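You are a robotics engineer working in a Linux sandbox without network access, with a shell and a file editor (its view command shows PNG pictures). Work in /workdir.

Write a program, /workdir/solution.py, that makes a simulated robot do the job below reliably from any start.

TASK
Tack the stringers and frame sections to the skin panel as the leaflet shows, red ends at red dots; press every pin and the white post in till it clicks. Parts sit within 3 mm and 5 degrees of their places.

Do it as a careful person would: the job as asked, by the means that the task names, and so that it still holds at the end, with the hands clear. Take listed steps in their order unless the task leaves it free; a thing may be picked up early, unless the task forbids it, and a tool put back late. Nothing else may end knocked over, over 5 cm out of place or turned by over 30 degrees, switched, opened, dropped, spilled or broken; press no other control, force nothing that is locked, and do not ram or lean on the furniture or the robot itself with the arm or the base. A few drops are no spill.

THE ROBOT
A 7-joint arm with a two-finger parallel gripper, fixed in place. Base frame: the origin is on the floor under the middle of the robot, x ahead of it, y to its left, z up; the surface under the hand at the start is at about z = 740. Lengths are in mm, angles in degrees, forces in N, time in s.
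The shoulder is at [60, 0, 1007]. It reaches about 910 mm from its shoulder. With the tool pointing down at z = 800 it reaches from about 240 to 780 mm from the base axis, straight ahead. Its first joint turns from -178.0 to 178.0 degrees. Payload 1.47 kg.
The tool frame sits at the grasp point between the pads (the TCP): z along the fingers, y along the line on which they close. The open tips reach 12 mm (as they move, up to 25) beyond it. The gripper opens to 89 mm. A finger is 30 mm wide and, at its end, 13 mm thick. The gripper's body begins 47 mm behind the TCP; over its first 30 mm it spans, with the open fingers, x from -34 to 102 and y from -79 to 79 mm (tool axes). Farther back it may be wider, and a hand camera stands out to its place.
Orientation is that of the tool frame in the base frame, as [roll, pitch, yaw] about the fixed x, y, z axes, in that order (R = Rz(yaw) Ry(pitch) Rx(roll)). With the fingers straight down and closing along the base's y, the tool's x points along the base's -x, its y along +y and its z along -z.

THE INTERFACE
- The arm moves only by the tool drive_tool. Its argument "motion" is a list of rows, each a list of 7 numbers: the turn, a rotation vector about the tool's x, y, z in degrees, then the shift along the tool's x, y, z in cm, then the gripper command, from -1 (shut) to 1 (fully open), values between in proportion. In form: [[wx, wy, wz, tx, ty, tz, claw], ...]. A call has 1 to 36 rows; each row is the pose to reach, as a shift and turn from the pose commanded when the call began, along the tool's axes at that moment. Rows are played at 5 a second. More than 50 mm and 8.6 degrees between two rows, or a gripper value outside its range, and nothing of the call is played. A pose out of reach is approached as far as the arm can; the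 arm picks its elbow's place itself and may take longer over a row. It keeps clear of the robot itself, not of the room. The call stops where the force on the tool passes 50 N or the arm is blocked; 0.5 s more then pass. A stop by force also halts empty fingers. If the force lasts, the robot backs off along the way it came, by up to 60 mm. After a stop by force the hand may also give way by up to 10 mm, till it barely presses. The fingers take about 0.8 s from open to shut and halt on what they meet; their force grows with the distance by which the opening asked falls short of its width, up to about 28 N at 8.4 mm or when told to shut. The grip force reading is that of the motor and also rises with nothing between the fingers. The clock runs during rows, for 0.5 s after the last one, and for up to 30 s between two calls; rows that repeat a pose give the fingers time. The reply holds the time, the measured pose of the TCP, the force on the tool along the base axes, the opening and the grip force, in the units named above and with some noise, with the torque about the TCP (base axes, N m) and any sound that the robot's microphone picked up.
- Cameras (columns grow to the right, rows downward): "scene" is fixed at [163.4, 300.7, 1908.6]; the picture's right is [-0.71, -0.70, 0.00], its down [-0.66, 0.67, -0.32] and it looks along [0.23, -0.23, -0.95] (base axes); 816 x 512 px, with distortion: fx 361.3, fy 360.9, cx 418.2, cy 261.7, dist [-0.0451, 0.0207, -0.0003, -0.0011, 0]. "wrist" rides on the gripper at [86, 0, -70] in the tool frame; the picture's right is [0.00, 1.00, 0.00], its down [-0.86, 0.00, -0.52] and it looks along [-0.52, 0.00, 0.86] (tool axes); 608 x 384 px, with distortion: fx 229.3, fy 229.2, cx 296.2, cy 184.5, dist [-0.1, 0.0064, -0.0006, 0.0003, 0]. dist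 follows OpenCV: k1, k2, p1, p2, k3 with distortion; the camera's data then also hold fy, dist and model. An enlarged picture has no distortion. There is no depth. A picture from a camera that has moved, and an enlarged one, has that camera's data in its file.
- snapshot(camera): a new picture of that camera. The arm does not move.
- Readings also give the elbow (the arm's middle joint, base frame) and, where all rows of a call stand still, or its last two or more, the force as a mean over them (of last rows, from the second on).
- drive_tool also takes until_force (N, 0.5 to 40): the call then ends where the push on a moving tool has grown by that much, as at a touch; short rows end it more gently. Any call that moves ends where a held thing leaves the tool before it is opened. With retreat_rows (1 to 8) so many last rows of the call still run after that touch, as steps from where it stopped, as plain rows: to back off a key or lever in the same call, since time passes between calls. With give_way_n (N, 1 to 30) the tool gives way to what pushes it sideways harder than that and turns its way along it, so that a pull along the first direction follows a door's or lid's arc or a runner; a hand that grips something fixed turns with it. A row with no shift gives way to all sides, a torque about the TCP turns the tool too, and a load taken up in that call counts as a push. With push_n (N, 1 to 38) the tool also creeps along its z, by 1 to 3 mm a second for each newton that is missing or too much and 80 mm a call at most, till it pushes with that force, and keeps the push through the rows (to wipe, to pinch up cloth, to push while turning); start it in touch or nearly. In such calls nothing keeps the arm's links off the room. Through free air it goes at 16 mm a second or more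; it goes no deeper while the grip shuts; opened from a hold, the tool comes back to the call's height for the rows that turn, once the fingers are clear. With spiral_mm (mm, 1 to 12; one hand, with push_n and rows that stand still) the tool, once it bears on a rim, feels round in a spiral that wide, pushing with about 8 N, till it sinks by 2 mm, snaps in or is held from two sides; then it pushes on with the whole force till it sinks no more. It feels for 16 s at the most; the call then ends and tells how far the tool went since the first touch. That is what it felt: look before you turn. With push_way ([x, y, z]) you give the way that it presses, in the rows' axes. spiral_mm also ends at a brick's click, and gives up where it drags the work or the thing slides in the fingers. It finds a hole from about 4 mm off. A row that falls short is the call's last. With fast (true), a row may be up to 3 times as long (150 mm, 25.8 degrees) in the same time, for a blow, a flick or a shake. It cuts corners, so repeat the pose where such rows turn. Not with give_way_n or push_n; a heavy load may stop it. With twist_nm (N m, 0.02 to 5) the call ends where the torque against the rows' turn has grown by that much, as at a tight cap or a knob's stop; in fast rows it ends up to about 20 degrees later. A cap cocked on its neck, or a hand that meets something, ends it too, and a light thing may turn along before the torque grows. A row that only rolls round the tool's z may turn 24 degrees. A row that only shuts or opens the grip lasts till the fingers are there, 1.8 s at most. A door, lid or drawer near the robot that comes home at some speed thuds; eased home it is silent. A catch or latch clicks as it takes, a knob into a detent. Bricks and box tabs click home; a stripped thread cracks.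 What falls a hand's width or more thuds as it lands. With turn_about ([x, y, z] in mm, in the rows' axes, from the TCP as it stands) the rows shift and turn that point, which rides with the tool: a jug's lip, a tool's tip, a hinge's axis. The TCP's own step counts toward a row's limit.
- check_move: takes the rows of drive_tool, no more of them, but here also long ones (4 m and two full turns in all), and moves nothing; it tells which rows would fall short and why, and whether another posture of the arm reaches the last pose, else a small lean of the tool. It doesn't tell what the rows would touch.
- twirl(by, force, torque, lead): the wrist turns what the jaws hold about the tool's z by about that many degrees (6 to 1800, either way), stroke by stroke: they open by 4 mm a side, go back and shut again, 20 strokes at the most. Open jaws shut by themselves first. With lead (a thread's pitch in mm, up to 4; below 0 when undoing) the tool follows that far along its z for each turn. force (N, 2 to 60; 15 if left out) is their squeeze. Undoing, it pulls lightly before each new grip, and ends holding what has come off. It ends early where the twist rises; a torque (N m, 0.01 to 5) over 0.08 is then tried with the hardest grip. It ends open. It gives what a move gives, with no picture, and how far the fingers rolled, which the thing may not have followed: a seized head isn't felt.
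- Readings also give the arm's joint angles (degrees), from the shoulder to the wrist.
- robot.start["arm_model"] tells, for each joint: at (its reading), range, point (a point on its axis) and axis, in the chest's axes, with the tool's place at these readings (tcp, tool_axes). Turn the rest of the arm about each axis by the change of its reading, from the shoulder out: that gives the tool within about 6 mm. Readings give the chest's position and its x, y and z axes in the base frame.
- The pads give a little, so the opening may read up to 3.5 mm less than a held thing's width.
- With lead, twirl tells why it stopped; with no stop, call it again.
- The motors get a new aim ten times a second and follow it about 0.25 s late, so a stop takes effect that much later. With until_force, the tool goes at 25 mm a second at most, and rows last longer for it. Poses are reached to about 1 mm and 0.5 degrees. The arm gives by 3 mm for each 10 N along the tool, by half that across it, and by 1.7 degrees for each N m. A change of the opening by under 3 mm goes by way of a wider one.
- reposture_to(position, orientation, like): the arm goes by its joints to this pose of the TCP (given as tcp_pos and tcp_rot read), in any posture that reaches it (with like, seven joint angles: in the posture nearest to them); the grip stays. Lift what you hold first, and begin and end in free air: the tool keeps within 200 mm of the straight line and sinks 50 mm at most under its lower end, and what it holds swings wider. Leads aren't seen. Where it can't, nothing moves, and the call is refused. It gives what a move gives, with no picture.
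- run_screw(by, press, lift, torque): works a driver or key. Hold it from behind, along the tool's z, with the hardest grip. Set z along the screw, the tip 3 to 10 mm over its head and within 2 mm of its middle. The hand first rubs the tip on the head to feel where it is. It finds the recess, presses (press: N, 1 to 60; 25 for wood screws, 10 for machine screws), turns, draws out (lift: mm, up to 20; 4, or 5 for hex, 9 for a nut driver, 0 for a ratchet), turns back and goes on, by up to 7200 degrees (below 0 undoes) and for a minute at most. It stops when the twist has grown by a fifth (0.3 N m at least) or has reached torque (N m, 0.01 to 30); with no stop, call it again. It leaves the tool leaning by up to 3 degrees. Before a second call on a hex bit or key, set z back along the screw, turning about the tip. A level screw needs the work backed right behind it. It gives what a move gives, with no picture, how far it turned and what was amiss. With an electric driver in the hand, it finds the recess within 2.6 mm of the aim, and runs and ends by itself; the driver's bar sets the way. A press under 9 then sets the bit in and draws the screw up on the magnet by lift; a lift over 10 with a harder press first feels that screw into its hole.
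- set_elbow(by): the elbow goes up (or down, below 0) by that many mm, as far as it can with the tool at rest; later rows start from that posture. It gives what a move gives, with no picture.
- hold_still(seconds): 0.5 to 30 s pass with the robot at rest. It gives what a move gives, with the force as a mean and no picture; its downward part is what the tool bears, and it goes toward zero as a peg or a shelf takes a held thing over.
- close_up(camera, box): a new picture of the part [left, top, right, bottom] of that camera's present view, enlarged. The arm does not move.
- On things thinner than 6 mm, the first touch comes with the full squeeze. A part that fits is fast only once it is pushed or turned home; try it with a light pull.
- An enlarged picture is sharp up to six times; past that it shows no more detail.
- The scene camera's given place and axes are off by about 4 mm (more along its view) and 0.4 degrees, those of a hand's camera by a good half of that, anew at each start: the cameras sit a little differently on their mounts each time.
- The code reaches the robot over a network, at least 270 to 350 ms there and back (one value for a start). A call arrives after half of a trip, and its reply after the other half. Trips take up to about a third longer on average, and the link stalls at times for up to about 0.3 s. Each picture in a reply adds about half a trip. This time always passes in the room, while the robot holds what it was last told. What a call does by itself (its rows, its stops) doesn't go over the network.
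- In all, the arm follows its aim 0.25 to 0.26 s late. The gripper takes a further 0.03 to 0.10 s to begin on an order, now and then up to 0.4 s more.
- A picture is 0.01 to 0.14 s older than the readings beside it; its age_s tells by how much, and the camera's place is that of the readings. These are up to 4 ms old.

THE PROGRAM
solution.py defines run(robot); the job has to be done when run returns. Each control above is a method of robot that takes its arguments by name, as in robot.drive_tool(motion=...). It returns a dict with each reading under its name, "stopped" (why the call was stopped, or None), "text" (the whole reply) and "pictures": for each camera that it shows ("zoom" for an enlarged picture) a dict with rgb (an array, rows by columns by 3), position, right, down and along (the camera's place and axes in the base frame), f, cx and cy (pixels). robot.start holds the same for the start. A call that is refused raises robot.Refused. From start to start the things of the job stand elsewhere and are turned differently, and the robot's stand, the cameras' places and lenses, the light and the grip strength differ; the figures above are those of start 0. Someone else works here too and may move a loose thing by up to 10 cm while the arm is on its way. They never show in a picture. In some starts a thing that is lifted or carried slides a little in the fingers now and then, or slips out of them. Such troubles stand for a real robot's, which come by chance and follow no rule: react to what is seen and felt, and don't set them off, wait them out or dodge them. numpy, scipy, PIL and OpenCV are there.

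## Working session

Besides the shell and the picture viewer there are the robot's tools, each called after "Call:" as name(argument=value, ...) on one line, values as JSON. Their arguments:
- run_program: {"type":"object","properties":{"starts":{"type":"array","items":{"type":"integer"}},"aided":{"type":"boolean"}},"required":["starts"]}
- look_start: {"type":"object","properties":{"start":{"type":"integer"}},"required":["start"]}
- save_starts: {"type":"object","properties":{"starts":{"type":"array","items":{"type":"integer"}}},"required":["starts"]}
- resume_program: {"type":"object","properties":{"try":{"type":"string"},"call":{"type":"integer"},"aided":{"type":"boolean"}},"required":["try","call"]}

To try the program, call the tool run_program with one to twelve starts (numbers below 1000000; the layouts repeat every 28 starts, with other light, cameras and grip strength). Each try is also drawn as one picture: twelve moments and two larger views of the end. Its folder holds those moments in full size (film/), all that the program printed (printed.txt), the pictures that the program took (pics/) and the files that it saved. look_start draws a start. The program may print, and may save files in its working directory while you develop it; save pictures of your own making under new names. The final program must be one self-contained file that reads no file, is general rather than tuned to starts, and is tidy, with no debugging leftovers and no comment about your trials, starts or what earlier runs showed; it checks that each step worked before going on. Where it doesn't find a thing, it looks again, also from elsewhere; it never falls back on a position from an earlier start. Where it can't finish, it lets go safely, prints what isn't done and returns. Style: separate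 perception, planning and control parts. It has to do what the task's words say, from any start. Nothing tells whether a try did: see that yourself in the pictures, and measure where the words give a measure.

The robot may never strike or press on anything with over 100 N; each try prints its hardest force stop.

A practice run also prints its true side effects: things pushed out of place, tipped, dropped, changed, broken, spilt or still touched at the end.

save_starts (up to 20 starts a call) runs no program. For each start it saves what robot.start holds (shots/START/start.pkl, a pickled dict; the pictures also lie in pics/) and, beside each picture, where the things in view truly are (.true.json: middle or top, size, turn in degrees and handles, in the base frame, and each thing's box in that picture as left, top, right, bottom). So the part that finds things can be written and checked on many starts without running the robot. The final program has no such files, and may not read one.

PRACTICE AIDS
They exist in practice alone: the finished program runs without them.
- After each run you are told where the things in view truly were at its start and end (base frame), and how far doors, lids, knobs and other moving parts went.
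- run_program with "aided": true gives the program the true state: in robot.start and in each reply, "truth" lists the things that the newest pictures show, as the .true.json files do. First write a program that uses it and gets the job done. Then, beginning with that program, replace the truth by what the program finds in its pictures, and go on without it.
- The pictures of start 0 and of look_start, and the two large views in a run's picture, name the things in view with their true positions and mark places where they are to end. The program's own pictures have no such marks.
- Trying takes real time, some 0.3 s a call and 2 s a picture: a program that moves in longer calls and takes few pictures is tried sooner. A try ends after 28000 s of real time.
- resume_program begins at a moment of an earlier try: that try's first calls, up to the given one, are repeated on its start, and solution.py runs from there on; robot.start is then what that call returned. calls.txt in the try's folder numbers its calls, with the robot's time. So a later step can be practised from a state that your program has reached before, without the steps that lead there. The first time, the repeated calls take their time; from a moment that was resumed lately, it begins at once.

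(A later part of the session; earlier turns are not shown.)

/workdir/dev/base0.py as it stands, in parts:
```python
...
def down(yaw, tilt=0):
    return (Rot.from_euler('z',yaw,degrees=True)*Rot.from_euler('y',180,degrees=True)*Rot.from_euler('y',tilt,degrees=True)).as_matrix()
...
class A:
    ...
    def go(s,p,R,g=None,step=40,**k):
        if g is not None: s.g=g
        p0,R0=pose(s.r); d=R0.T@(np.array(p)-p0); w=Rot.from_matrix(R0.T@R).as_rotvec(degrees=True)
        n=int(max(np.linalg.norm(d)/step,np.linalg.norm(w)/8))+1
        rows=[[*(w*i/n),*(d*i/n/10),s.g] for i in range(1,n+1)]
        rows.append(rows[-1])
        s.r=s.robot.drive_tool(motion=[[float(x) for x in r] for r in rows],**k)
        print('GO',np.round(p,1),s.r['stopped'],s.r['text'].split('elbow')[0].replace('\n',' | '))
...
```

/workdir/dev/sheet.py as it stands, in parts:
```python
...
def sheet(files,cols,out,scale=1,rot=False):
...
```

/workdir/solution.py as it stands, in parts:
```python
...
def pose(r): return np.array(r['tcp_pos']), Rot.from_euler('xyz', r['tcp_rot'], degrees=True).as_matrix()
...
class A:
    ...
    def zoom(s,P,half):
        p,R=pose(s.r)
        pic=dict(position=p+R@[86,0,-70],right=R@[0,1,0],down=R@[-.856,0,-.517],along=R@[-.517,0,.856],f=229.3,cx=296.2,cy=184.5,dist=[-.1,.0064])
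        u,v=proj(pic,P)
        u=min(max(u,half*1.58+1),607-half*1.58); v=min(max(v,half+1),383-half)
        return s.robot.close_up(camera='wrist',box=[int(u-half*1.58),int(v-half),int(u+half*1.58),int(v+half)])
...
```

View /workdir/pics/sheet.png

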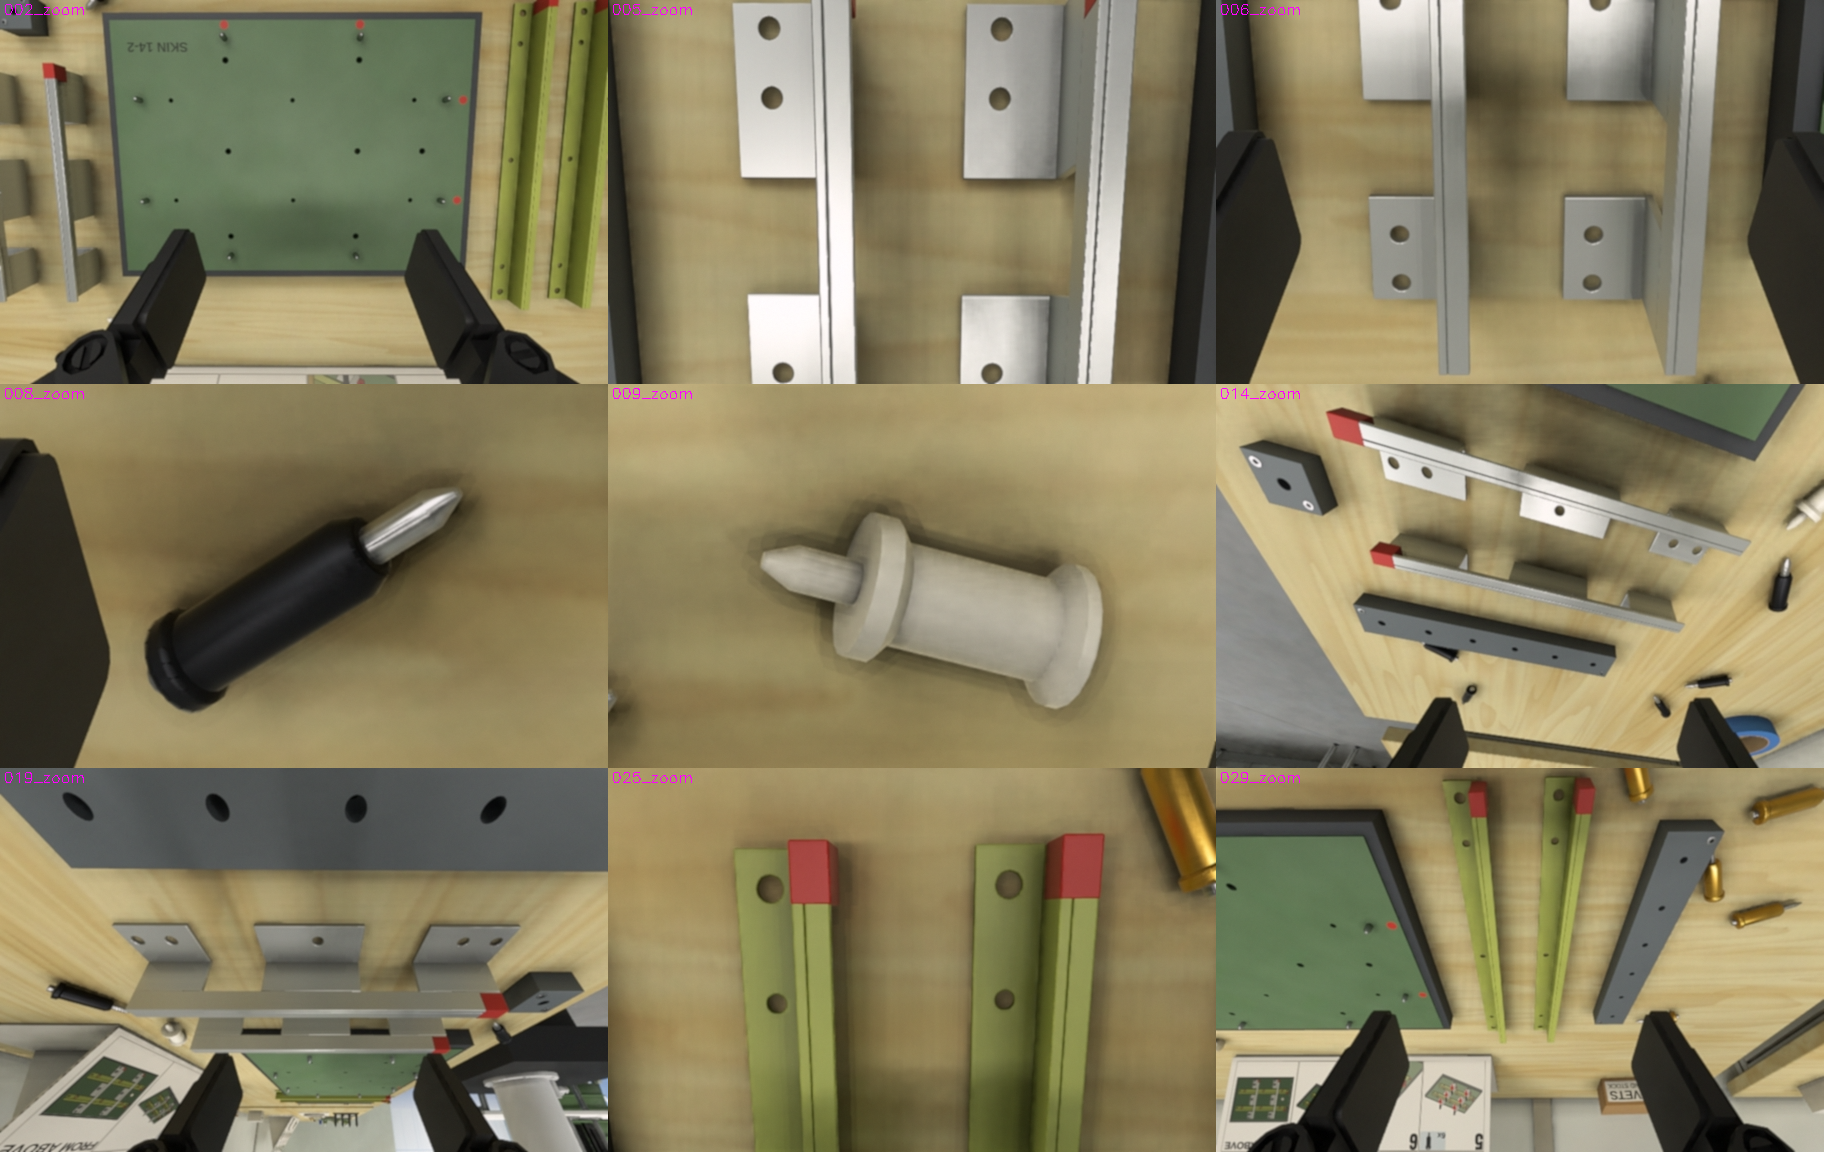

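```bash
cd /workdir
cat > dev/kin0.py <<'E'
import numpy as np
from scipy.spatial.transform import Rotation as Rot
def skew(a): return np.array([[0,-a[2],a[1]],[a[2],0,-a[0]],[-a[1],a[0],0]])
class Kin:
    def __init__(s,start):
        m=start['arm_model']; C=np.array(start['chest axes']).T; c=np.array(start['chest position'])
        s.q0=np.radians(m['at']); s.lo,s.hi=np.radians(m['range']).T
        s.pt=np.array(m['point'])@C.T+c; s.ax=np.array(m['axis'])@C.T; s.ax/=np.linalg.norm(s.ax,axis=1)[:,None]
        s.p=C@m['tcp']+c; s.R=C@np.array(m['tool_axes']).T
        s.K=np.array([skew(a) for a in s.ax]); s.K2=s.K@s.K
    def fk(s,q):
        R=np.eye(3); t=np.zeros(3); P=[];A=[]
        for i in range(7):
            P.append(R@s.pt[i]+t); A.append(R@s.ax[i]); d=q[i]-s.q0[i]
            E=np.eye(3)+np.sin(d)*s.K[i]+(1-np.cos(d))*s.K2[i]
            t=t+R@(s.pt[i]-E@s.pt[i]); R=R@E
        return R@s.p+t,R@s.R,np.array(P),np.array(A)
    def ik(s,p,R,q,pref=None):
        q=q.copy()
        for it in range(120):
            p1,R1,P,A=s.fk(q); e=np.r_[(p-p1)/300,Rot.from_matrix(R@R1.T).as_rotvec()]
            J=np.vstack([np.cross(A,p1-P).T/300,A.T]); Ji=J.T@np.linalg.inv(J@J.T+1e-4*np.eye(6))
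            dq=Ji@e
            if it<90:
                g=np.zeros(7); g[2]=-q[2]*.3; g[4]=-q[4]*.05
                g+=np.maximum(0,s.lo+.3-q)*2-np.maximum(0,q-s.hi+.3)*2
                dq+=(np.eye(7)-Ji@J)@g
            dq*=min(1,.3/np.abs(dq).max()); q=np.clip(q+dq,s.lo,s.hi)
        return q,np.linalg.norm(e)
    def best(s,p,R):
        out=[]
        az=np.arctan2(p[1],p[0])
        for j7 in (-2,0,2):
            q,e=s.ik(np.array(p,float),R,np.array([az,.3,0,1.5,0,1.2,j7]))
            out.append((e*1000+abs(q[2])+abs(q[4])*.5,tuple(q)))
        c,q=min(out); return np.array(q),c
E
python3 - <<'E'
import pickle,sys,numpy as np
sys.path.insert(0,'/workdir/dev')
from kin0 import *
s=pickle.load(open('/workdir/shots/0/start.pkl','rb')); k=Kin(s)
for q,p in (([30.5, 97.6, -110.5, 111.1, 89.1, 94.8, 175.4],[496.0, -335.2, 900.5]),([-12.6, 78.4, -85.6, 68.9, 82.5, 120.1, 10.0],[469.7, -380.7, 828.9]),([135.7, 110.5, -116.4, 153.6, 80.7, 103.3, 165.5],[330.7, 199.7, 899.9]),([-9.4, 21.3, 4.1, 93.7, -3.9, 89.9, 175.6],[519.9, -59.5, 930.9])):
    print(k.fk(np.radians(q))[0]-p)
print(k.fk(np.zeros(7)))
for i in range(14):
    s=pickle.load(open(f'/workdir/shots/{i}/start.pkl','rb')); print(Kin(s).fk(np.zeros(7))[0].round(1),end=' ')
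E
cat dev/kin0.py dev/base0.py > dev/b1.py; cat >> dev/b1.py <<'E'
class B(A):
    def __init__(s,robot): A.__init__(s,robot); s.k=Kin(robot.start)
    def jump(s,p,R):
        q,c=s.k.best(p,R); t=time.time()
        s.r=s.robot.reposture_to(position=[float(x) for x in p],orientation=Rot.from_matrix(R).as_euler('xyz',degrees=True).tolist(),like=np.degrees(q).tolist())
        print('JUMP',np.degrees(q).round(),round(c,2),round(time.time()-t,1),s.r['text'].split('elbow')[0].replace('\n',' | '))
E
cat dev/b1.py > solution.py; cat >> solution.py <<'E'
def run(robot):
    a=B(robot)
    for p,R in (([470,-60,900],down(180,25)),([480,-40,880],down(90,10)),([480,-60,880],down(-90,10)),([400,-60,830],down(180,-15)),([480,-100,830],down(90,-20)),([500,-120,850],down(20,10))):
        a.jump(p,R)
        robot.close_up(camera='wrist',box=[100,10,500,263])
    a.jump([400,520,850],down(180,0))
    for g in (1,0,-.5,-.72,-1):
        a.go([400,520,780],down(180,0),g=g)
        a.go([400,520,740],down(180,0),until_force=3,step=1.5)
        a.r=robot.hold_still(seconds=.5); print('  ',a.r['tcp_pos'],a.r['contact_force'],a.r['finger_gap'])
        a.go([400,520,780],down(180,0))
    for t in (15,30,45,60,-15,-30):
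        a.go([400,520,800],down(180,0),g=-.72)
        a.go([400,520,800],down(180,t))
        a.go([400,520,775],down(180,t))
        a.go([400,520,755],down(180,t),until_force=3,step=1)
        a.r=robot.hold_still(seconds=.5); print('  T',t,a.r['tcp_pos'],a.r['tcp_rot'],a.r['contact_force'],a.r['finger_gap'],a.r['ft_torque'])
        a.go([400,520,800],down(180,t))
    robot.snapshot(camera='wrist')
    robot.snapshot(camera='scene')
E
```

```text
[ 0.36627996  0.64280522 -0.34281961]
[ 0.08664309  0.37075492 -0.21286031]
[0.03882009 0.19263299 0.3092256 ]
[ 0.41305442 -0.30922169  0.29058912]
(array([-4.09550287e+01,  5.26474647e-02,  1.88950143e+03]), array([[-1.00000002e+00,  1.62885914e-05, -1.11355217e-06],
       [-1.62886083e-05, -1.00000002e+00,  1.51334890e-05],
       [-1.11330570e-06,  1.51335075e-05,  1.00000000e+00]]), array([[ 6.01000000e+01,  8.80000000e-02,  1.00710000e+03],
       [ 6.01000000e+01,  8.80000000e-02,  1.00710000e+03],
       [ 6.00714173e+01,  9.03445109e-02,  1.30010397e+03],
       [ 1.12544044e+02,  6.02469729e-02,  1.30015534e+03],
       [ 3.50600484e+01,  5.68687857e-02,  1.64270152e+03],
       [ 3.50600484e+01,  5.68687857e-02,  1.64270152e+03],
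       [-4.09548619e+01,  5.03804681e-02,  1.73970143e+03]]), array([[ 0.00000000e+00,  0.00000000e+00,  1.00000000e+00],
       [ 1.59488523e-04,  9.99999987e-01,  0.00000000e+00],
       [-1.09870171e-04,  5.98718862e-06,  9.99999994e-01],
       [ 4.37724989e-05,  9.99999999e-01, -3.21236644e-06],
       [-1.10139885e-04, -2.98639120e-05,  9.99999993e-01],
       [ 2.82026027e-05,  9.99999999e-01, -1.51334576e-05],
       [-1.11355217e-06,  1.51334890e-05,  1.00000000e+00]]))
[-4.1000e+01  1.0000e-01  1.8895e+03] [ -41.1   -0.  1889.3] [ -41.2    0.  1889.2] [-4.1000e+01  2.0000e-01  1.8893e+03] [ -41.    -0.  1889.3] [-4.0900e+01  1.0000e-01  1.8893e+03] [ -41.3   -0.  1889.3] [-4.1200e+01  2.0000e-01  1.8891e+03] [-4.1000e+01 -1.0000e-01  1.8892e+03] [ -41.    -0.  1889.3] [-4.0900e+01 -1.0000e-01  1.8892e+03] [-4.1100e+01  2.0000e-01  1.8892e+03] [-4.1000e+01  1.0000e-01  1.8893e+03] [-4.0900e+01  1.0000e-01  1.8892e+03] 
```

Call:
run_program(starts=[0], aided=true)

```text
start 0: the program ran to its end; ended at 132 s after 71 calls; force stops 0; side effects: none; picture: runs/006_start0/film.png
truly, at the start (base frame, mm): stringer middle [451.0, 167.0, 751.0], turned 0.0 degrees; frame section middle [476.0, -309.0, 760.0], turned -90.0 degrees; stringer middle [449.0, 230.0, 751.0], turned 1.0 degrees; frame section middle [476.0, -381.0, 760.0], turned -90.0 degrees; gold tack pin middle [277.0, 263.0, 746.0], turned 118.0 degrees; gold tack pin middle [353.0, 345.0, 746.0], turned 118.0 degrees; gold tack pin middle [303.0, 376.0, 746.0], turned 17.0 degrees; gold tack pin middle [393.0, 411.0, 746.0], turned 22.0 degrees; gold tack pin middle [574.0, 378.0, 746.0], turned -160.0 degrees; gold tack pin middle [262.0, 351.0, 746.0], turned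 -132.0 degrees; black tack pin middle [375.0, -495.0, 746.0], turned 63.0 degrees; black tack pin middle [281.0, -264.0, 746.0], turned -137.0 degrees; black tack pin middle [692.0, -465.0, 746.0], turned 128.0 degrees; black tack pin middle [666.0, -324.0, 746.0], turned 35.0 degrees; black tack pin middle [666.0, -530.0, 746.0], turned 47.0 degrees; black tack pin middle [408.0, -593.0, 746.0], turned 164.0 degrees
truly, at the end (base frame, mm): stringer middle [451.0, 167.0, 751.0], turned 0.0 degrees; frame section middle [476.0, -309.0, 760.0], turned -90.0 degrees; stringer middle [449.0, 230.0, 751.0], turned 1.0 degrees; frame section middle [476.0, -381.0, 760.0], turned -90.0 degrees; gold tack pin middle [277.0, 263.0, 746.0], turned 118.0 degrees; gold tack pin middle [353.0, 345.0, 746.0], turned 118.0 degrees; gold tack pin middle [303.0, 376.0, 746.0], turned 17.0 degrees; gold tack pin middle [393.0, 411.0, 746.0], turned 22.0 degrees; gold tack pin middle [262.0, 351.0, 746.0], turned -132.0 degrees; black tack pin middle [375.0, -495.0, 746.0], turned 63.0 degrees; black tack pin middle [281.0, -264.0, 746.0], turned -137.0 degrees; black tack pin middle [692.0, -465.0, 746.0], turned 128.0 degrees; black tack pin middle [666.0, -324.0, 746.0], turned 35.0 degrees; black tack pin middle [666.0, -530.0, 746.0], turned 47.0 degrees; black tack pin middle [408.0, -593.0, 746.0], turned 164.0 degrees; white cable post middle [635.0, -265.0, 749.0], turned 164.0 degrees
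1, 0.0] | contact_force: [0.3, 0.2, -0.4] | ft_torque: [-0.01, -0.02, 0.01] | finger_gap: 12.1 | finger_force: 0.0 | joint angles: [47.1, 49.9, 8.3, 75.0, 6.3, 64.6, 49.8] | 
GO [400 520 755] stopped in row 10: the force on the tool changed by as much as was asked; the commanded pose now lies on the row's line, as far along as the tool got time: 118.3 | tcp_pos: [399.8, 519.8, 768.2] | tcp_rot: [-179.9, 15.1, 0.0] | contact_force: [-0.7, -0.5, 0.5] | ft_torque: [-0.02, 0.02, -0.02] | finger_gap: 12.1 | finger_force: 0.2 | joint angles: [47.1, 50.5, 8.3, 75.1, 6.3, 63.9, 49.7] | 
  T -15 [399.8, 520.0, 768.2] [-179.9, 15.1, 0.0] [0.2, 0.0, 0.5] 12.1 [-0.04, 0.0, 0.03]
GO [400 520 800] None time: 121.0 | tcp_pos: [400.5, 520.4, 799.6] | tcp_rot: [-179.9, 15.1, 0.0] | contact_force: [-0.6, 0.0, -0.3] | ft_torque: [0.02, -0.01, 0.0] | finger_gap: 12.1 | finger_force: 0.1 | joint angles: [47.0, 48.0, 8.4, 74.2, 6.3, 67.3, 50.3] | 
GO [400 520 800] None time: 122.4 | tcp_pos: [399.5, 519.8, 800.3] | tcp_rot: [180.0, -0.1, 0.4] | contact_force: [0.3, -0.2, 0.2] | ft_torque: [-0.02, 0.0, 0.04] | finger_gap: 12.1 | finger_force: 0.1 | joint angles: [54.4, 39.8, 3.1, 88.5, -2.6, 51.6, 58.1] | 
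GO [400 520 800] None time: 124.5 | tcp_pos: [400.2, 519.8, 799.1] | tcp_rot: [179.9, 30.0, -0.4] | contact_force: [-0.5, 0.6, 0.5] | ft_torque: [0.02, -0.01, 0.01] | finger_gap: 12.1 | finger_force: 0.1 | joint angles: [42.4, 60.8, 12.2, 53.7, 12.1, 85.9, 47.7] | 
GO [400 520 775] None time: 125.7 | tcp_pos: [400.5, 519.9, 775.6] | tcp_rot: [-180.0, 29.9, 0.2] | contact_force: [0.7, 0.6, -0.1] | ft_torque: [-0.02, -0.01, 0.02] | finger_gap: 12.1 | finger_force: 0.1 | joint angles: [42.6, 62.8, 12.0, 53.8, 11.8, 84.0, 46.5] | 
GO [400 520 755] stopped in row 10: the force on the tool changed by as much as was asked; the commanded pose now lies on the row's line, as far along as the tool got time: 128.5 | tcp_pos: [399.5, 520.2, 769.2] | tcp_rot: [-180.0, 29.9, 0.2] | contact_force: [-0.5, 0.0, 0.9] | ft_torque: [0.04, 0.01, -0.01] | finger_gap: 12.1 | finger_force: 0.0 | joint angles: [42.7, 63.2, 12.0, 54.2, 11.8, 83.2, 46.4] | 
  T -30 [399.5, 520.3, 769.2] [-180.0, 29.9, 0.2] [0.5, 0.2, 0.4] 12.1 [0.0, 0.03, -0.01]
GO [400 520 800] None time: 131.2 | tcp_pos: [399.8, 519.3, 800.3] | tcp_rot: [180.0, 29.9, -0.4] | contact_force: [0.1, 0.6, 0.1] | ft_torque: [0.01, 0.0, 0.03] | finger_gap: 12.1 | finger_force: 0.0 | joint angles: [42.4, 60.3, 12.2, 54.4, 12.2, 85.6, 47.6] |
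```

```bash
cd /workdir; d=$(ls -d runs/* | tail -1); grep -v '^GO' $d/printed.txt | cut -c1-330; python3 dev/sheet.py last 3 0.8 1-200
```

```text
JUMP [ -7. -18.  -2. 157.  11.  16. -18.] 0.12 2.8 time: 4.0 | tcp_pos: [469.9, -59.8, 900.0] | tcp_rot: [179.9, -25.3, 0.0] | contact_force: [-0.1, -0.3, 0.4] | ft_torque: [-0.05, -0.02, -0.04] | finger_gap: 88.8 | finger_force: 0.1 | joint angles: [-5.0, -17.8, -3.6, 157.2, 9.5, 15.7, -17.3] | 
JUMP [ -1.  -2.   0. 135. -14.  48.  98.] 0.12 2.6 time: 8.2 | tcp_pos: [480.2, -39.5, 880.0] | tcp_rot: [179.9, -9.8, -90.1] | contact_force: [0.5, 0.4, 0.0] | ft_torque: [-0.03, 0.0, 0.01] | finger_gap: 88.8 | finger_force: 0.0 | joint angles: [-6.1, -2.1, 4.8, 135.0, -13.1, 47.7, 97.7] | 
JUMP [ -12.   -0.   -0.  132.   13.   51. -111.] 0.11 3.8 time: 14.2 | tcp_pos: [479.8, -60.1, 879.6] | tcp_rot: [179.8, -9.9, 90.0] | contact_force: [-0.5, 0.0, -0.4] | ft_torque: [0.0, 0.0, 0.0] | finger_gap: 88.8 | finger_force: 0.0 | joint angles: [-8.6, -0.4, -3.7, 132.8, 12.6, 50.2, -110.6] | 
JUMP [ -9.   0.  -0. 139.  -3.  55.  -7.] 0.02 2.6 time: 18.2 | tcp_pos: [400.1, -59.9, 830.1] | tcp_rot: [179.8, 14.9, -0.2] | contact_force: [-0.4, 0.0, -0.9] | ft_torque: [0.03, -0.02, -0.01] | finger_gap: 88.8 | finger_force: 0.0 | joint angles: [-6.5, 0.4, -2.1, 139.4, -2.9, 54.9, -6.6] | 
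JUMP [-22.  10.   1. 129.  24.  51.  52.] 0.22 1.9 time: 21.2 | tcp_pos: [479.5, -100.1, 830.1] | tcp_rot: [180.0, 20.1, -90.0] | contact_force: [0.1, 1.3, 0.3] | ft_torque: [0.02, -0.03, 0.0] | finger_gap: 88.8 | finger_force: 0.2 | joint angles: [-19.8, 10.2, -1.6, 128.9, 24.6, 51.2, 51.3] | 
JUMP [-13.  12.  -0. 121.  -7.  55. 151.] 0.06 2.4 time: 25.1 | tcp_pos: [500.5, -120.1, 850.1] | tcp_rot: [-179.9, -9.8, -160.0] | contact_force: [0.3, -0.2, 0.1] | ft_torque: [-0.02, 0.01, 0.02] | finger_gap: 88.8 | finger_force: 0.0 | joint angles: [-11.4, 12.2, -1.7, 120.9, -6.1, 55.2, 150.9] | 
JUMP [57. 36. -0. 86. -0. 58. 57.] 0.0 3.2 time: 29.5 | tcp_pos: [400.1, 519.9, 850.1] | tcp_rot: [179.8, 0.1, -0.1] | contact_force: [0.4, -0.2, -0.3] | ft_torque: [-0.02, 0.0, -0.04] | finger_gap: 88.8 | finger_force: 0.0 | joint angles: [55.4, 36.0, 1.8, 86.1, -1.2, 58.1, 57.6] | 
   [400.2, 520.7, 752.3] [0.2, -0.3, 0.3] 88.8
   [400.2, 520.8, 763.7] [-0.3, -0.8, 0.8] 44.5
   [400.2, 520.5, 765.2] [0.6, 0.8, 1.4] 21.9
   [400.1, 520.4, 765.1] [0.4, -0.1, 0.7] 12.0
   [400.3, 520.5, 764.4] [-0.3, -0.3, 0.4] 0.0
  T 15 [400.2, 519.8, 768.3] [180.0, -14.9, 0.1] [-0.3, 0.2, 0.3] 12.1 [0.01, 0.02, 0.0]
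  T 30 [400.2, 520.2, 769.3] [179.6, -29.9, 0.2] [-0.2, -0.6, 0.3] 12.1 [0.06, 0.01, -0.01]
  T 45 [400.7, 520.3, 768.3] [-179.8, -44.9, -0.3] [-0.2, -0.8, 0.0] 12.1 [-0.01, -0.02, -0.03]
  T 60 [400.9, 519.6, 765.5] [-179.9, -60.0, -0.4] [-0.2, -1.0, -0.1] 12.1 [-0.01, 0.02, -0.02]
  T -15 [399.8, 520.0, 768.2] [-179.9, 15.1, 0.0] [0.2, 0.0, 0.5] 12.1 [-0.04, 0.0, 0.03]
  T -30 [399.5, 520.3, 769.2] [-180.0, 29.9, 0.2] [0.5, 0.2, 0.4] 12.1 [0.0, 0.03, -0.01]
```

View /workdir/pics/sheet.png

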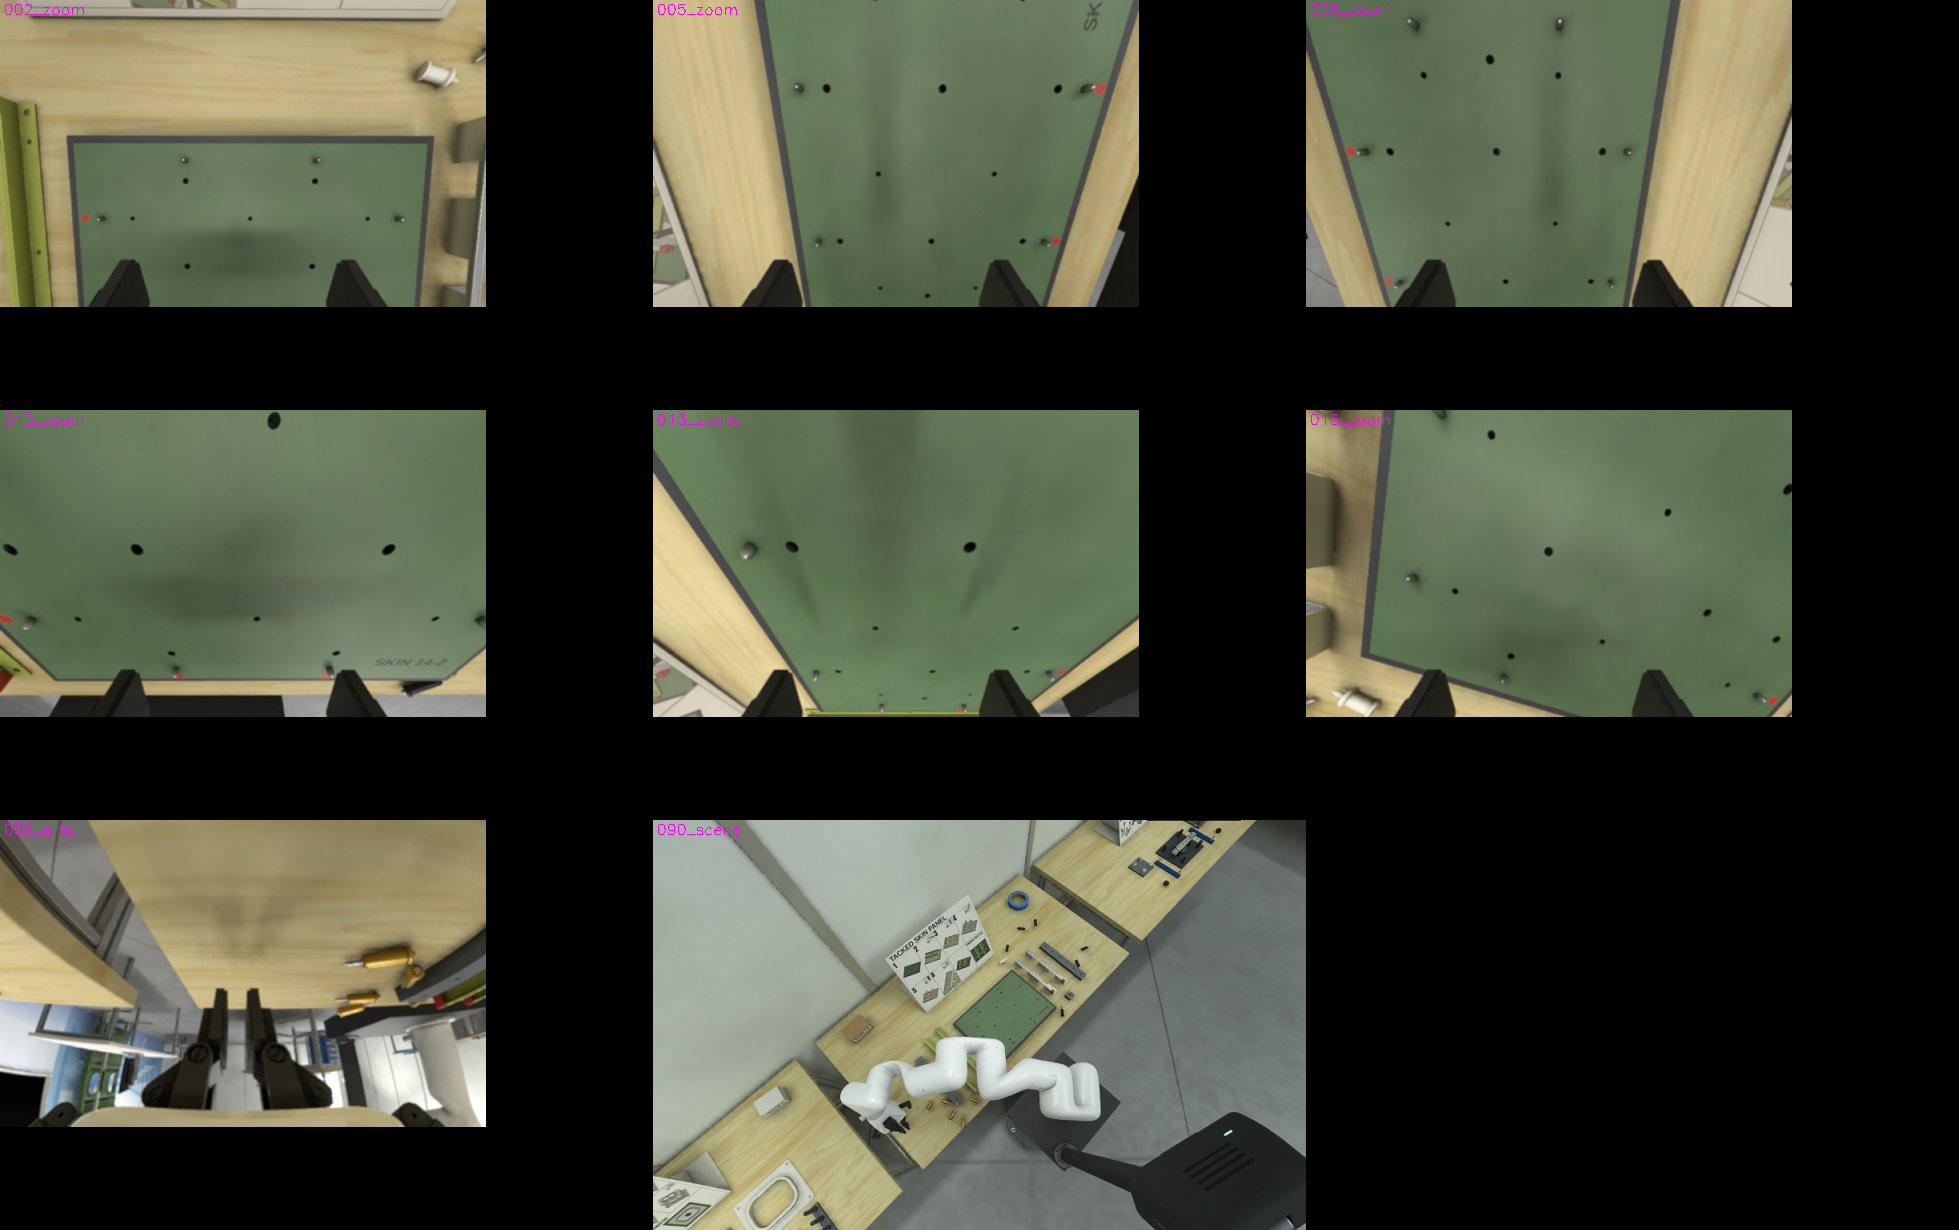

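```bash
cd /workdir; cat > dev/util.py <<'E'
import json,cv2,numpy as np,glob,pickle
def load(f):
    p=json.load(open(f[:-4]+'.json'))
    for k in ('position','right','down','along'): p[k]=np.array(p[k],float)
    p['rgb']=cv2.imread(f)[:,:,::-1].copy(); return p
def pics(run):
    d=sorted(glob.glob('/workdir/runs/'+run+'*'))[-1]
    return {f.split('/')[-1][:-4]:load(f) for f in sorted(glob.glob(d+'/pics/*.png'))}
E
cat > dev/ba0.py <<'E'
from util import *
from scipy.optimize import least_squares
from scipy.spatial.transform import Rotation as Rot
np.set_printoptions(suppress=True,precision=2,linewidth=150)
P=[p for k,p in pics('006').items() if 'zoom' in k]+[pics('005')['002_zoom']]
def cam(p,x):
    R=np.array([p['right'],p['down'],p['along']]).T; U,_,V=np.linalg.svd(R); R=U@V
    return p['position']+R@x[:3],R@Rot.from_rotvec(x[3:6]).as_matrix()
obs=[]
for i,p in enumerate(P):
    g=p['rgb'][:,:,1].astype(np.float32); bg=cv2.medianBlur(p['rgb'][:,:,1],41).astype(np.float32)
    m=(g<.5*bg)&(bg>60); n,l,st,ce=cv2.connectedComponentsWithStats(m.astype(np.uint8))
    for j in range(1,n):
        if 4<st[j,4]<400 and g[l==j].min()<35:
            mm=cv2.dilate((l==j).astype(np.uint8),np.ones((5,5)))>0; w=np.clip(1-g/bg,0,1)*mm; yy,xx=np.nonzero(mm)
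            u,v=(w[mm]@xx)/w.sum(),(w[mm]@yy)/w.sum()
            c,R=cam(p,np.zeros(6)); d=R@[(u-p['cx'])/p['f'],(v-p['cy'])/p['f'],1]; X=c+d*(760-c[2])/d[2]
            obs.append((i,u,v,X))
cl=[];ids=[]
for o in obs:
    for k,c in enumerate(cl):
        if np.linalg.norm(c[0]-o[3])<9: c.append(o[3]); ids.append(k); break
    else: cl.append([o[3]]); ids.append(len(cl)-1)
keep=[k for k,c in enumerate(cl) if len(c)>=2]
obs=[(o,keep.index(k)) for o,k in zip(obs,ids) if k in keep]
def res(x):
    r=[]
    for (i,u,v,_),k in obs:
        p=P[i]; c,R=cam(p,x); w=R.T@(np.r_[x[9+2*k:11+2*k],x[6]]-c); r+=[p['cx']+x[7]+p['f']*(1+x[8])*w[0]/w[2]-u,p['cy']+x[7]+p['f']*(1+x[8])*w[1]/w[2]-v]
    return np.r_[r,x[7]*.1,x[8]*1000]
x0=np.r_[np.zeros(6),760,0,0,np.concatenate([np.mean(cl[k],0)[:2] for k in keep])]
s=least_squares(res,x0,loss='soft_l1',f_scale=.3); x=s.x
print(x[:3],np.degrees(x[3:6]),x[6:9],np.median(abs(s.fun)),np.sort(abs(s.fun))[-12:])
H=x[9:].reshape(-1,2); print(np.c_[H,[len(cl[k]) for k in keep]][np.lexsort((H[:,0].round(-1),H[:,1].round(-1)))])
np.save('cal0.npy',x[:7])
for p in P: print(p['f'],p['cx'],p['cy'])
E
cd dev; python3 ba0.py
```

```text
[-0.42 -0.68  3.  ] [ 0.12  0.09 -0.08] [762.38  -0.25  -0.  ] 0.10027168060108238 [0.34 0.35 0.39 0.39 0.51 0.54 0.71 1.4  1.52 3.86 5.92 6.23]
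[[ 390.67 -193.23    3.  ]
 [ 490.69 -193.23    3.  ]
 [ 322.68 -158.12    2.  ]
 [ 352.63 -138.18    3.  ]
 [ 440.63 -138.22    7.  ]
 [ 528.57 -138.25    6.  ]
 [ 390.6   -73.17    6.  ]
 [ 490.69  -73.18    7.  ]
 [ 352.66   -8.13    5.  ]
 [ 440.65   -8.12    7.  ]
 [ 528.68   -8.18    4.  ]
 [ 390.66   46.92    4.  ]
 [ 490.72   46.86    5.  ]
 [ 440.68   56.92    6.  ]]
289.8 296.9 269.3
289.8 296.9 269.3
289.8 296.9 269.3
289.8 296.9 269.3
289.8 296.9 269.3
289.8 296.9 269.3
261.0 305.0 179.5
```

```bash
cd /workdir/dev; cat >> util.py <<'E'
from scipy.spatial.transform import Rotation as Rot
def cam(p,x=None):
    R=np.array([p['right'],p['down'],p['along']]).T; U,_,V=np.linalg.svd(R); R=U@V
    if x is None: return p['position'],R
    return p['position']+R@x[:3],R@Rot.from_rotvec(x[3:6]).as_matrix()
def proj(p,X,x=None):
    c,R=cam(p,x); w=(np.asarray(X,float)-c)@R; a=w[...,0]/w[...,2]; b=w[...,1]/w[...,2]
    k=p.get('dist',[0,0]); r2=a*a+b*b; d=1+k[0]*r2+k[1]*r2*r2
    return np.stack([p['cx']-.25+p['f']*a*d,p['cy']-.25+p['f']*b*d],-1)
def plane(p,o,ea,eb,ra,rb,s,x=None,grid=10):
    A,B=np.meshgrid(np.arange(ra[0],ra[1],1/s),np.arange(rb[0],rb[1],1/s))
    X=np.array(o)+A[...,None]*np.array(ea)+B[...,None]*np.array(eb); uv=proj(p,X,x).astype(np.float32)
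    im=cv2.remap(p['rgb'],uv[...,0],uv[...,1],cv2.INTER_CUBIC)[:,:,::-1].copy()
    if grid:
        for a in range(int(np.ceil(ra[0]/grid))*grid,int(ra[1]),grid):
            u=int(round((a-ra[0])*s)); im[::4,min(u,im.shape[1]-1)]=(255,0,0); cv2.putText(im,str(a),(u+1,10),0,.33,(255,0,255),1)
        for b in range(int(np.ceil(rb[0]/grid))*grid,int(rb[1]),grid):
            v=int(round((b-rb[0])*s)); im[min(v,im.shape[0]-1),::4]=(255,0,0); cv2.putText(im,str(b),(1,v-1),0,.33,(255,0,255),1)
    return im
def stack(ims,h=False):
    if h: H=max(i.shape[0] for i in ims); return np.hstack([cv2.copyMakeBorder(i,0,H-i.shape[0],0,4,0) for i in ims])
    W=max(i.shape[1] for i in ims); return np.vstack([cv2.copyMakeBorder(i,0,4,0,W-i.shape[1],0) for i in ims])
E
cd ..; cat dev/b1.py > solution.py; cat >> solution.py <<'E'
def run(robot):
    a=B(robot)
    def look(P,d,yaw,el,half):
        # camera at distance d from P, looking el degrees off vertical
        R=down(yaw,31.1-el) if 0 else down(yaw,el-31.1)
        along=R@[-.517,0,.856]; p=np.array(P)-along*d-R@[86,0,-70]
        a.jump(p,R); a.zoom(P,half)
    return_=None
    def view(P,d,yaw,tilt,half):
        R=down(yaw,tilt); along=R@[-.517,0,.856]; p=np.array(P)-along*d-R@[86,0,-70]
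        print(p); a.jump(p,R); a.zoom(P,half)
    view([476,-309,760],200,90,31,100)      # frame from top
    view([476,-309,760],200,-90,-15,100)     # frame from +y side
    view([476,-381,760],200,90,-15,100)     # frame from -y side
    view([591,-309,765],230,180,-30,32)      # frame end-on
    view([361,-309,765],230,0,-20,32)      # frame end-on red
    view([451,167,745],240,90,31,105)
    view([611,167,750],260,180,-30,32)
    view([291,167,750],260,10,-10,32)
    view([451,167,745],200,90,-15,120)
    view([440,72,762],200,180,-20,40)
    view([440,-73,762],330,180,25,180)
    view([450,300,757],260,90,31,110)
    view([450,-450,757],300,90,31,140)
    view([666,-324,746],170,125,31,32)
    view([635,-265,749],170,74,31,32)
    view([574,378,746],170,110,31,32)
    view([574,378,746],170,200,0,32)
E
```

```text
(no output)
```

Call:
run_program(starts=[0], aided=true)

```text
start 0: the program crashed; ended at 14 s after 7 calls; force stops 0; side effects: none; picture: runs/007_start0/film.png
truly, at the start (base frame, mm): stringer middle [451.0, 167.0, 751.0], turned 0.0 degrees; frame section middle [476.0, -309.0, 760.0], turned -90.0 degrees; stringer middle [449.0, 230.0, 751.0], turned 1.0 degrees; frame section middle [476.0, -381.0, 760.0], turned -90.0 degrees; gold tack pin middle [277.0, 263.0, 746.0], turned 118.0 degrees; gold tack pin middle [353.0, 345.0, 746.0], turned 118.0 degrees; gold tack pin middle [303.0, 376.0, 746.0], turned 17.0 degrees; gold tack pin middle [393.0, 411.0, 746.0], turned 22.0 degrees; gold tack pin middle [574.0, 378.0, 746.0], turned -160.0 degrees; gold tack pin middle [262.0, 351.0, 746.0], turned -132.0 degrees; black tack pin middle [375.0, -495.0, 746.0], turned 63.0 degrees; black tack pin middle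 [281.0, -264.0, 746.0], turned -137.0 degrees; black tack pin middle [692.0, -465.0, 746.0], turned 128.0 degrees; black tack pin middle [666.0, -324.0, 746.0], turned 35.0 degrees; black tack pin middle [666.0, -530.0, 746.0], turned 47.0 degrees; black tack pin middle [408.0, -593.0, 746.0], turned 164.0 degrees
truly, at the end (base frame, mm): stringer middle [451.0, 167.0, 751.0], turned 0.0 degrees; frame section middle [476.0, -309.0, 760.0], turned -90.0 degrees; stringer middle [449.0, 230.0, 751.0], turned 1.0 degrees; frame section middle [476.0, -381.0, 760.0], turned -90.0 degrees; gold tack pin middle [277.0, 263.0, 746.0], turned 118.0 degrees; gold tack pin middle [353.0, 345.0, 746.0], turned 118.0 degrees; gold tack pin middle [303.0, 376.0, 746.0], turned 17.0 degrees; gold tack pin middle [393.0, 411.0, 746.0], turned 22.0 degrees; gold tack pin middle [574.0, 378.0, 746.0], turned -160.0 degrees; gold tack pin middle [262.0, 351.0, 746.0], turned -132.0 degrees; black tack pin middle [375.0, -495.0, 746.0], turned 63.0 degrees; black tack pin middle [281.0, -264.0, 746.0], turned -137.0 degrees; black tack pin middle [692.0, -465.0, 746.0], turned 128.0 degrees; black tack pin middle [666.0, -324.0, 746.0], turned 35.0 degrees; black tack pin middle [666.0, -530.0, 746.0], turned 47.0 degrees; white cable post middle [635.0, -265.0, 749.0], turned 164.0 degrees
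[ 476.         -271.79285785  855.70699333]
JUMP [-24.   9.  -2. 131. -50.  37. 105.] 0.46 2.1 time: 2.3 | tcp_pos: [475.7, -270.9, 855.3] | tcp_rot: [-179.9, -31.1, -90.2] | contact_force: [-0.1, -0.3, 0.4] | ft_torque: [-0.05, -0.02, -0.04] | finger_gap: 88.8 | finger_force: 0.1 | joint angles: [-24.2, 9.0, -1.0, 130.7, -50.3, 37.2, 105.3] | 
[ 476.         -266.00040326  853.24824224]
JUMP [ -28.   10.   -1.  128.  -22.   37. -102.] 0.21 4.3 time: 8.3 | tcp_pos: [476.0, -266.5, 852.9] | tcp_rot: [180.0, 14.8, 89.9] | contact_force: [0.5, 0.4, 0.0] | ft_torque: [-0.03, 0.0, 0.01] | finger_gap: 88.8 | finger_force: 0.0 | joint angles: [-31.0, 9.7, 2.2, 127.6, -22.2, 37.6, -101.7] | 
[ 476.         -423.99959674  853.24824224]
JUMP [-50.  40.   1.  78.   9.  74.  37.] 0.1 2.8 time: 12.8 | tcp_pos: [476.1, -424.4, 853.3] | tcp_rot: [-179.7, 14.9, -89.9] | contact_force: [-0.5, 0.0, -0.4] | ft_torque: [0.0, 0.0, 0.0] | finger_gap: 88.8 | finger_force: 0.0 | joint angles: [-49.0, 39.6, -0.4, 78.3, 10.6, 73.6, 36.6] | 
[ 682.94089604 -309.          858.42630323]
Traceback (most recent call last):
  File "solution.py", line 82, in run
    view([591,-309,765],230,180,-30,32)      # frame end-on
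    ~~~~^^^^^^^^^^^^^^^^^^^^^^^^^^^^^^^
  File "solution.py", line 78, in view
    print(p); a.jump(p,R); a.zoom(P,half)
              ~~~~~~^^^^^
  File "solution.py", line 66, in jump
    s.r=s.robot.reposture_to(position=[float(x) for x in p],orientation=Rot.from_matrix(R).as_euler('xyz',degrees=True).tolist(),like=np.degrees(q).tolist())
        ~~~~~~~~~~~~~~~~~~~~^^^^^^^^^^^^^^^^^^^^^^^^^^^^^^^^^^^^^^^^^^^^^^^^^^^^^^^^^^^^^^^^^^^^^^^^^^^^^^^^^^^^^^^^^^^^^^^^^^^^^^^^^^^^^^^^^^^^^^^^^^^^^^^^^
Refused: it found no way there; nothing moved
```

```bash
cd /workdir; python3 dev/sheet.py last 4 0.75 1-200
```

```text
(no output)
```

View /workdir/pics/sheet.png

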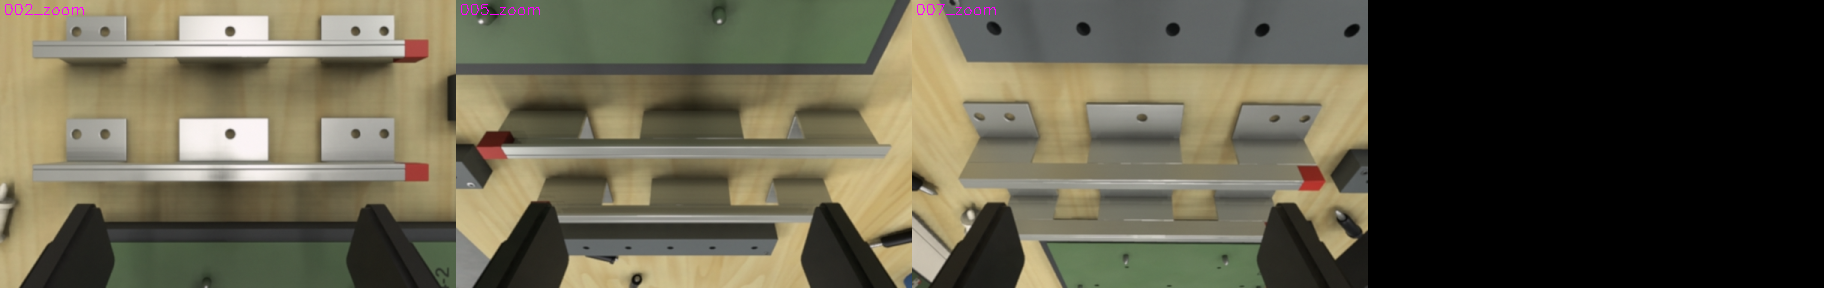

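```bash
cd /workdir; cat dev/b1.py > solution.py; cat >> solution.py <<'E'
def run(robot):
    a=B(robot)
    def view(P,d,yaw,tilt,half):
        R=down(yaw,tilt); along=R@[-.517,0,.856]; p=np.array(P)-along*d-R@[86,0,-70]
        try:
            a.jump(p,R); a.zoom(P,half)
        except robot.Refused as e: print('refused',P,e)
    view([591,-309,765],180,180,-12,32)      # frame end-on
    view([361,-309,765],200,30,-12,32)      # frame end-on red
    view([451,167,745],240,90,31,105)
    view([611,167,750],190,180,-10,32)
    view([291,167,750],220,50,0,32)
    view([451,167,745],200,-90,-15,120)
    view([440,72,762],200,180,-15,32)
    view([440,-73,762],330,180,25,180)
    view([450,300,757],260,90,31,110)
    view([450,-450,757],300,90,31,140)
    view([666,-324,746],170,125,31,32)
    view([635,-265,749],170,74,31,32)
    view([574,378,746],170,110,31,32)
    view([574,378,746],170,200,0,32)
    # gripper seen from the scene camera
    sc=robot.start['pictures']['scene']
    for roll in (0,90):
        P=np.array([430,100,1150.]); v=(P-sc['position']); v/=np.linalg.norm(v)
        z=np.array([1,0,0.]); z-=v*(v@z); z/=np.linalg.norm(z)
        y=v if roll==0 else np.cross(v,z); R=np.c_[np.cross(y,z),y,z]
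        a.go(a.r['tcp_pos'],pose(a.r)[1],g=-.72)
        try: a.jump(P+z*100,R)
        except robot.Refused as e: print(e); continue
        u,w=proj(sc,P+z*20); robot.close_up(camera='scene',box=[int(u-110),int(w-69),int(u+110),int(w+69)])
E
```

```text
(no output)
```

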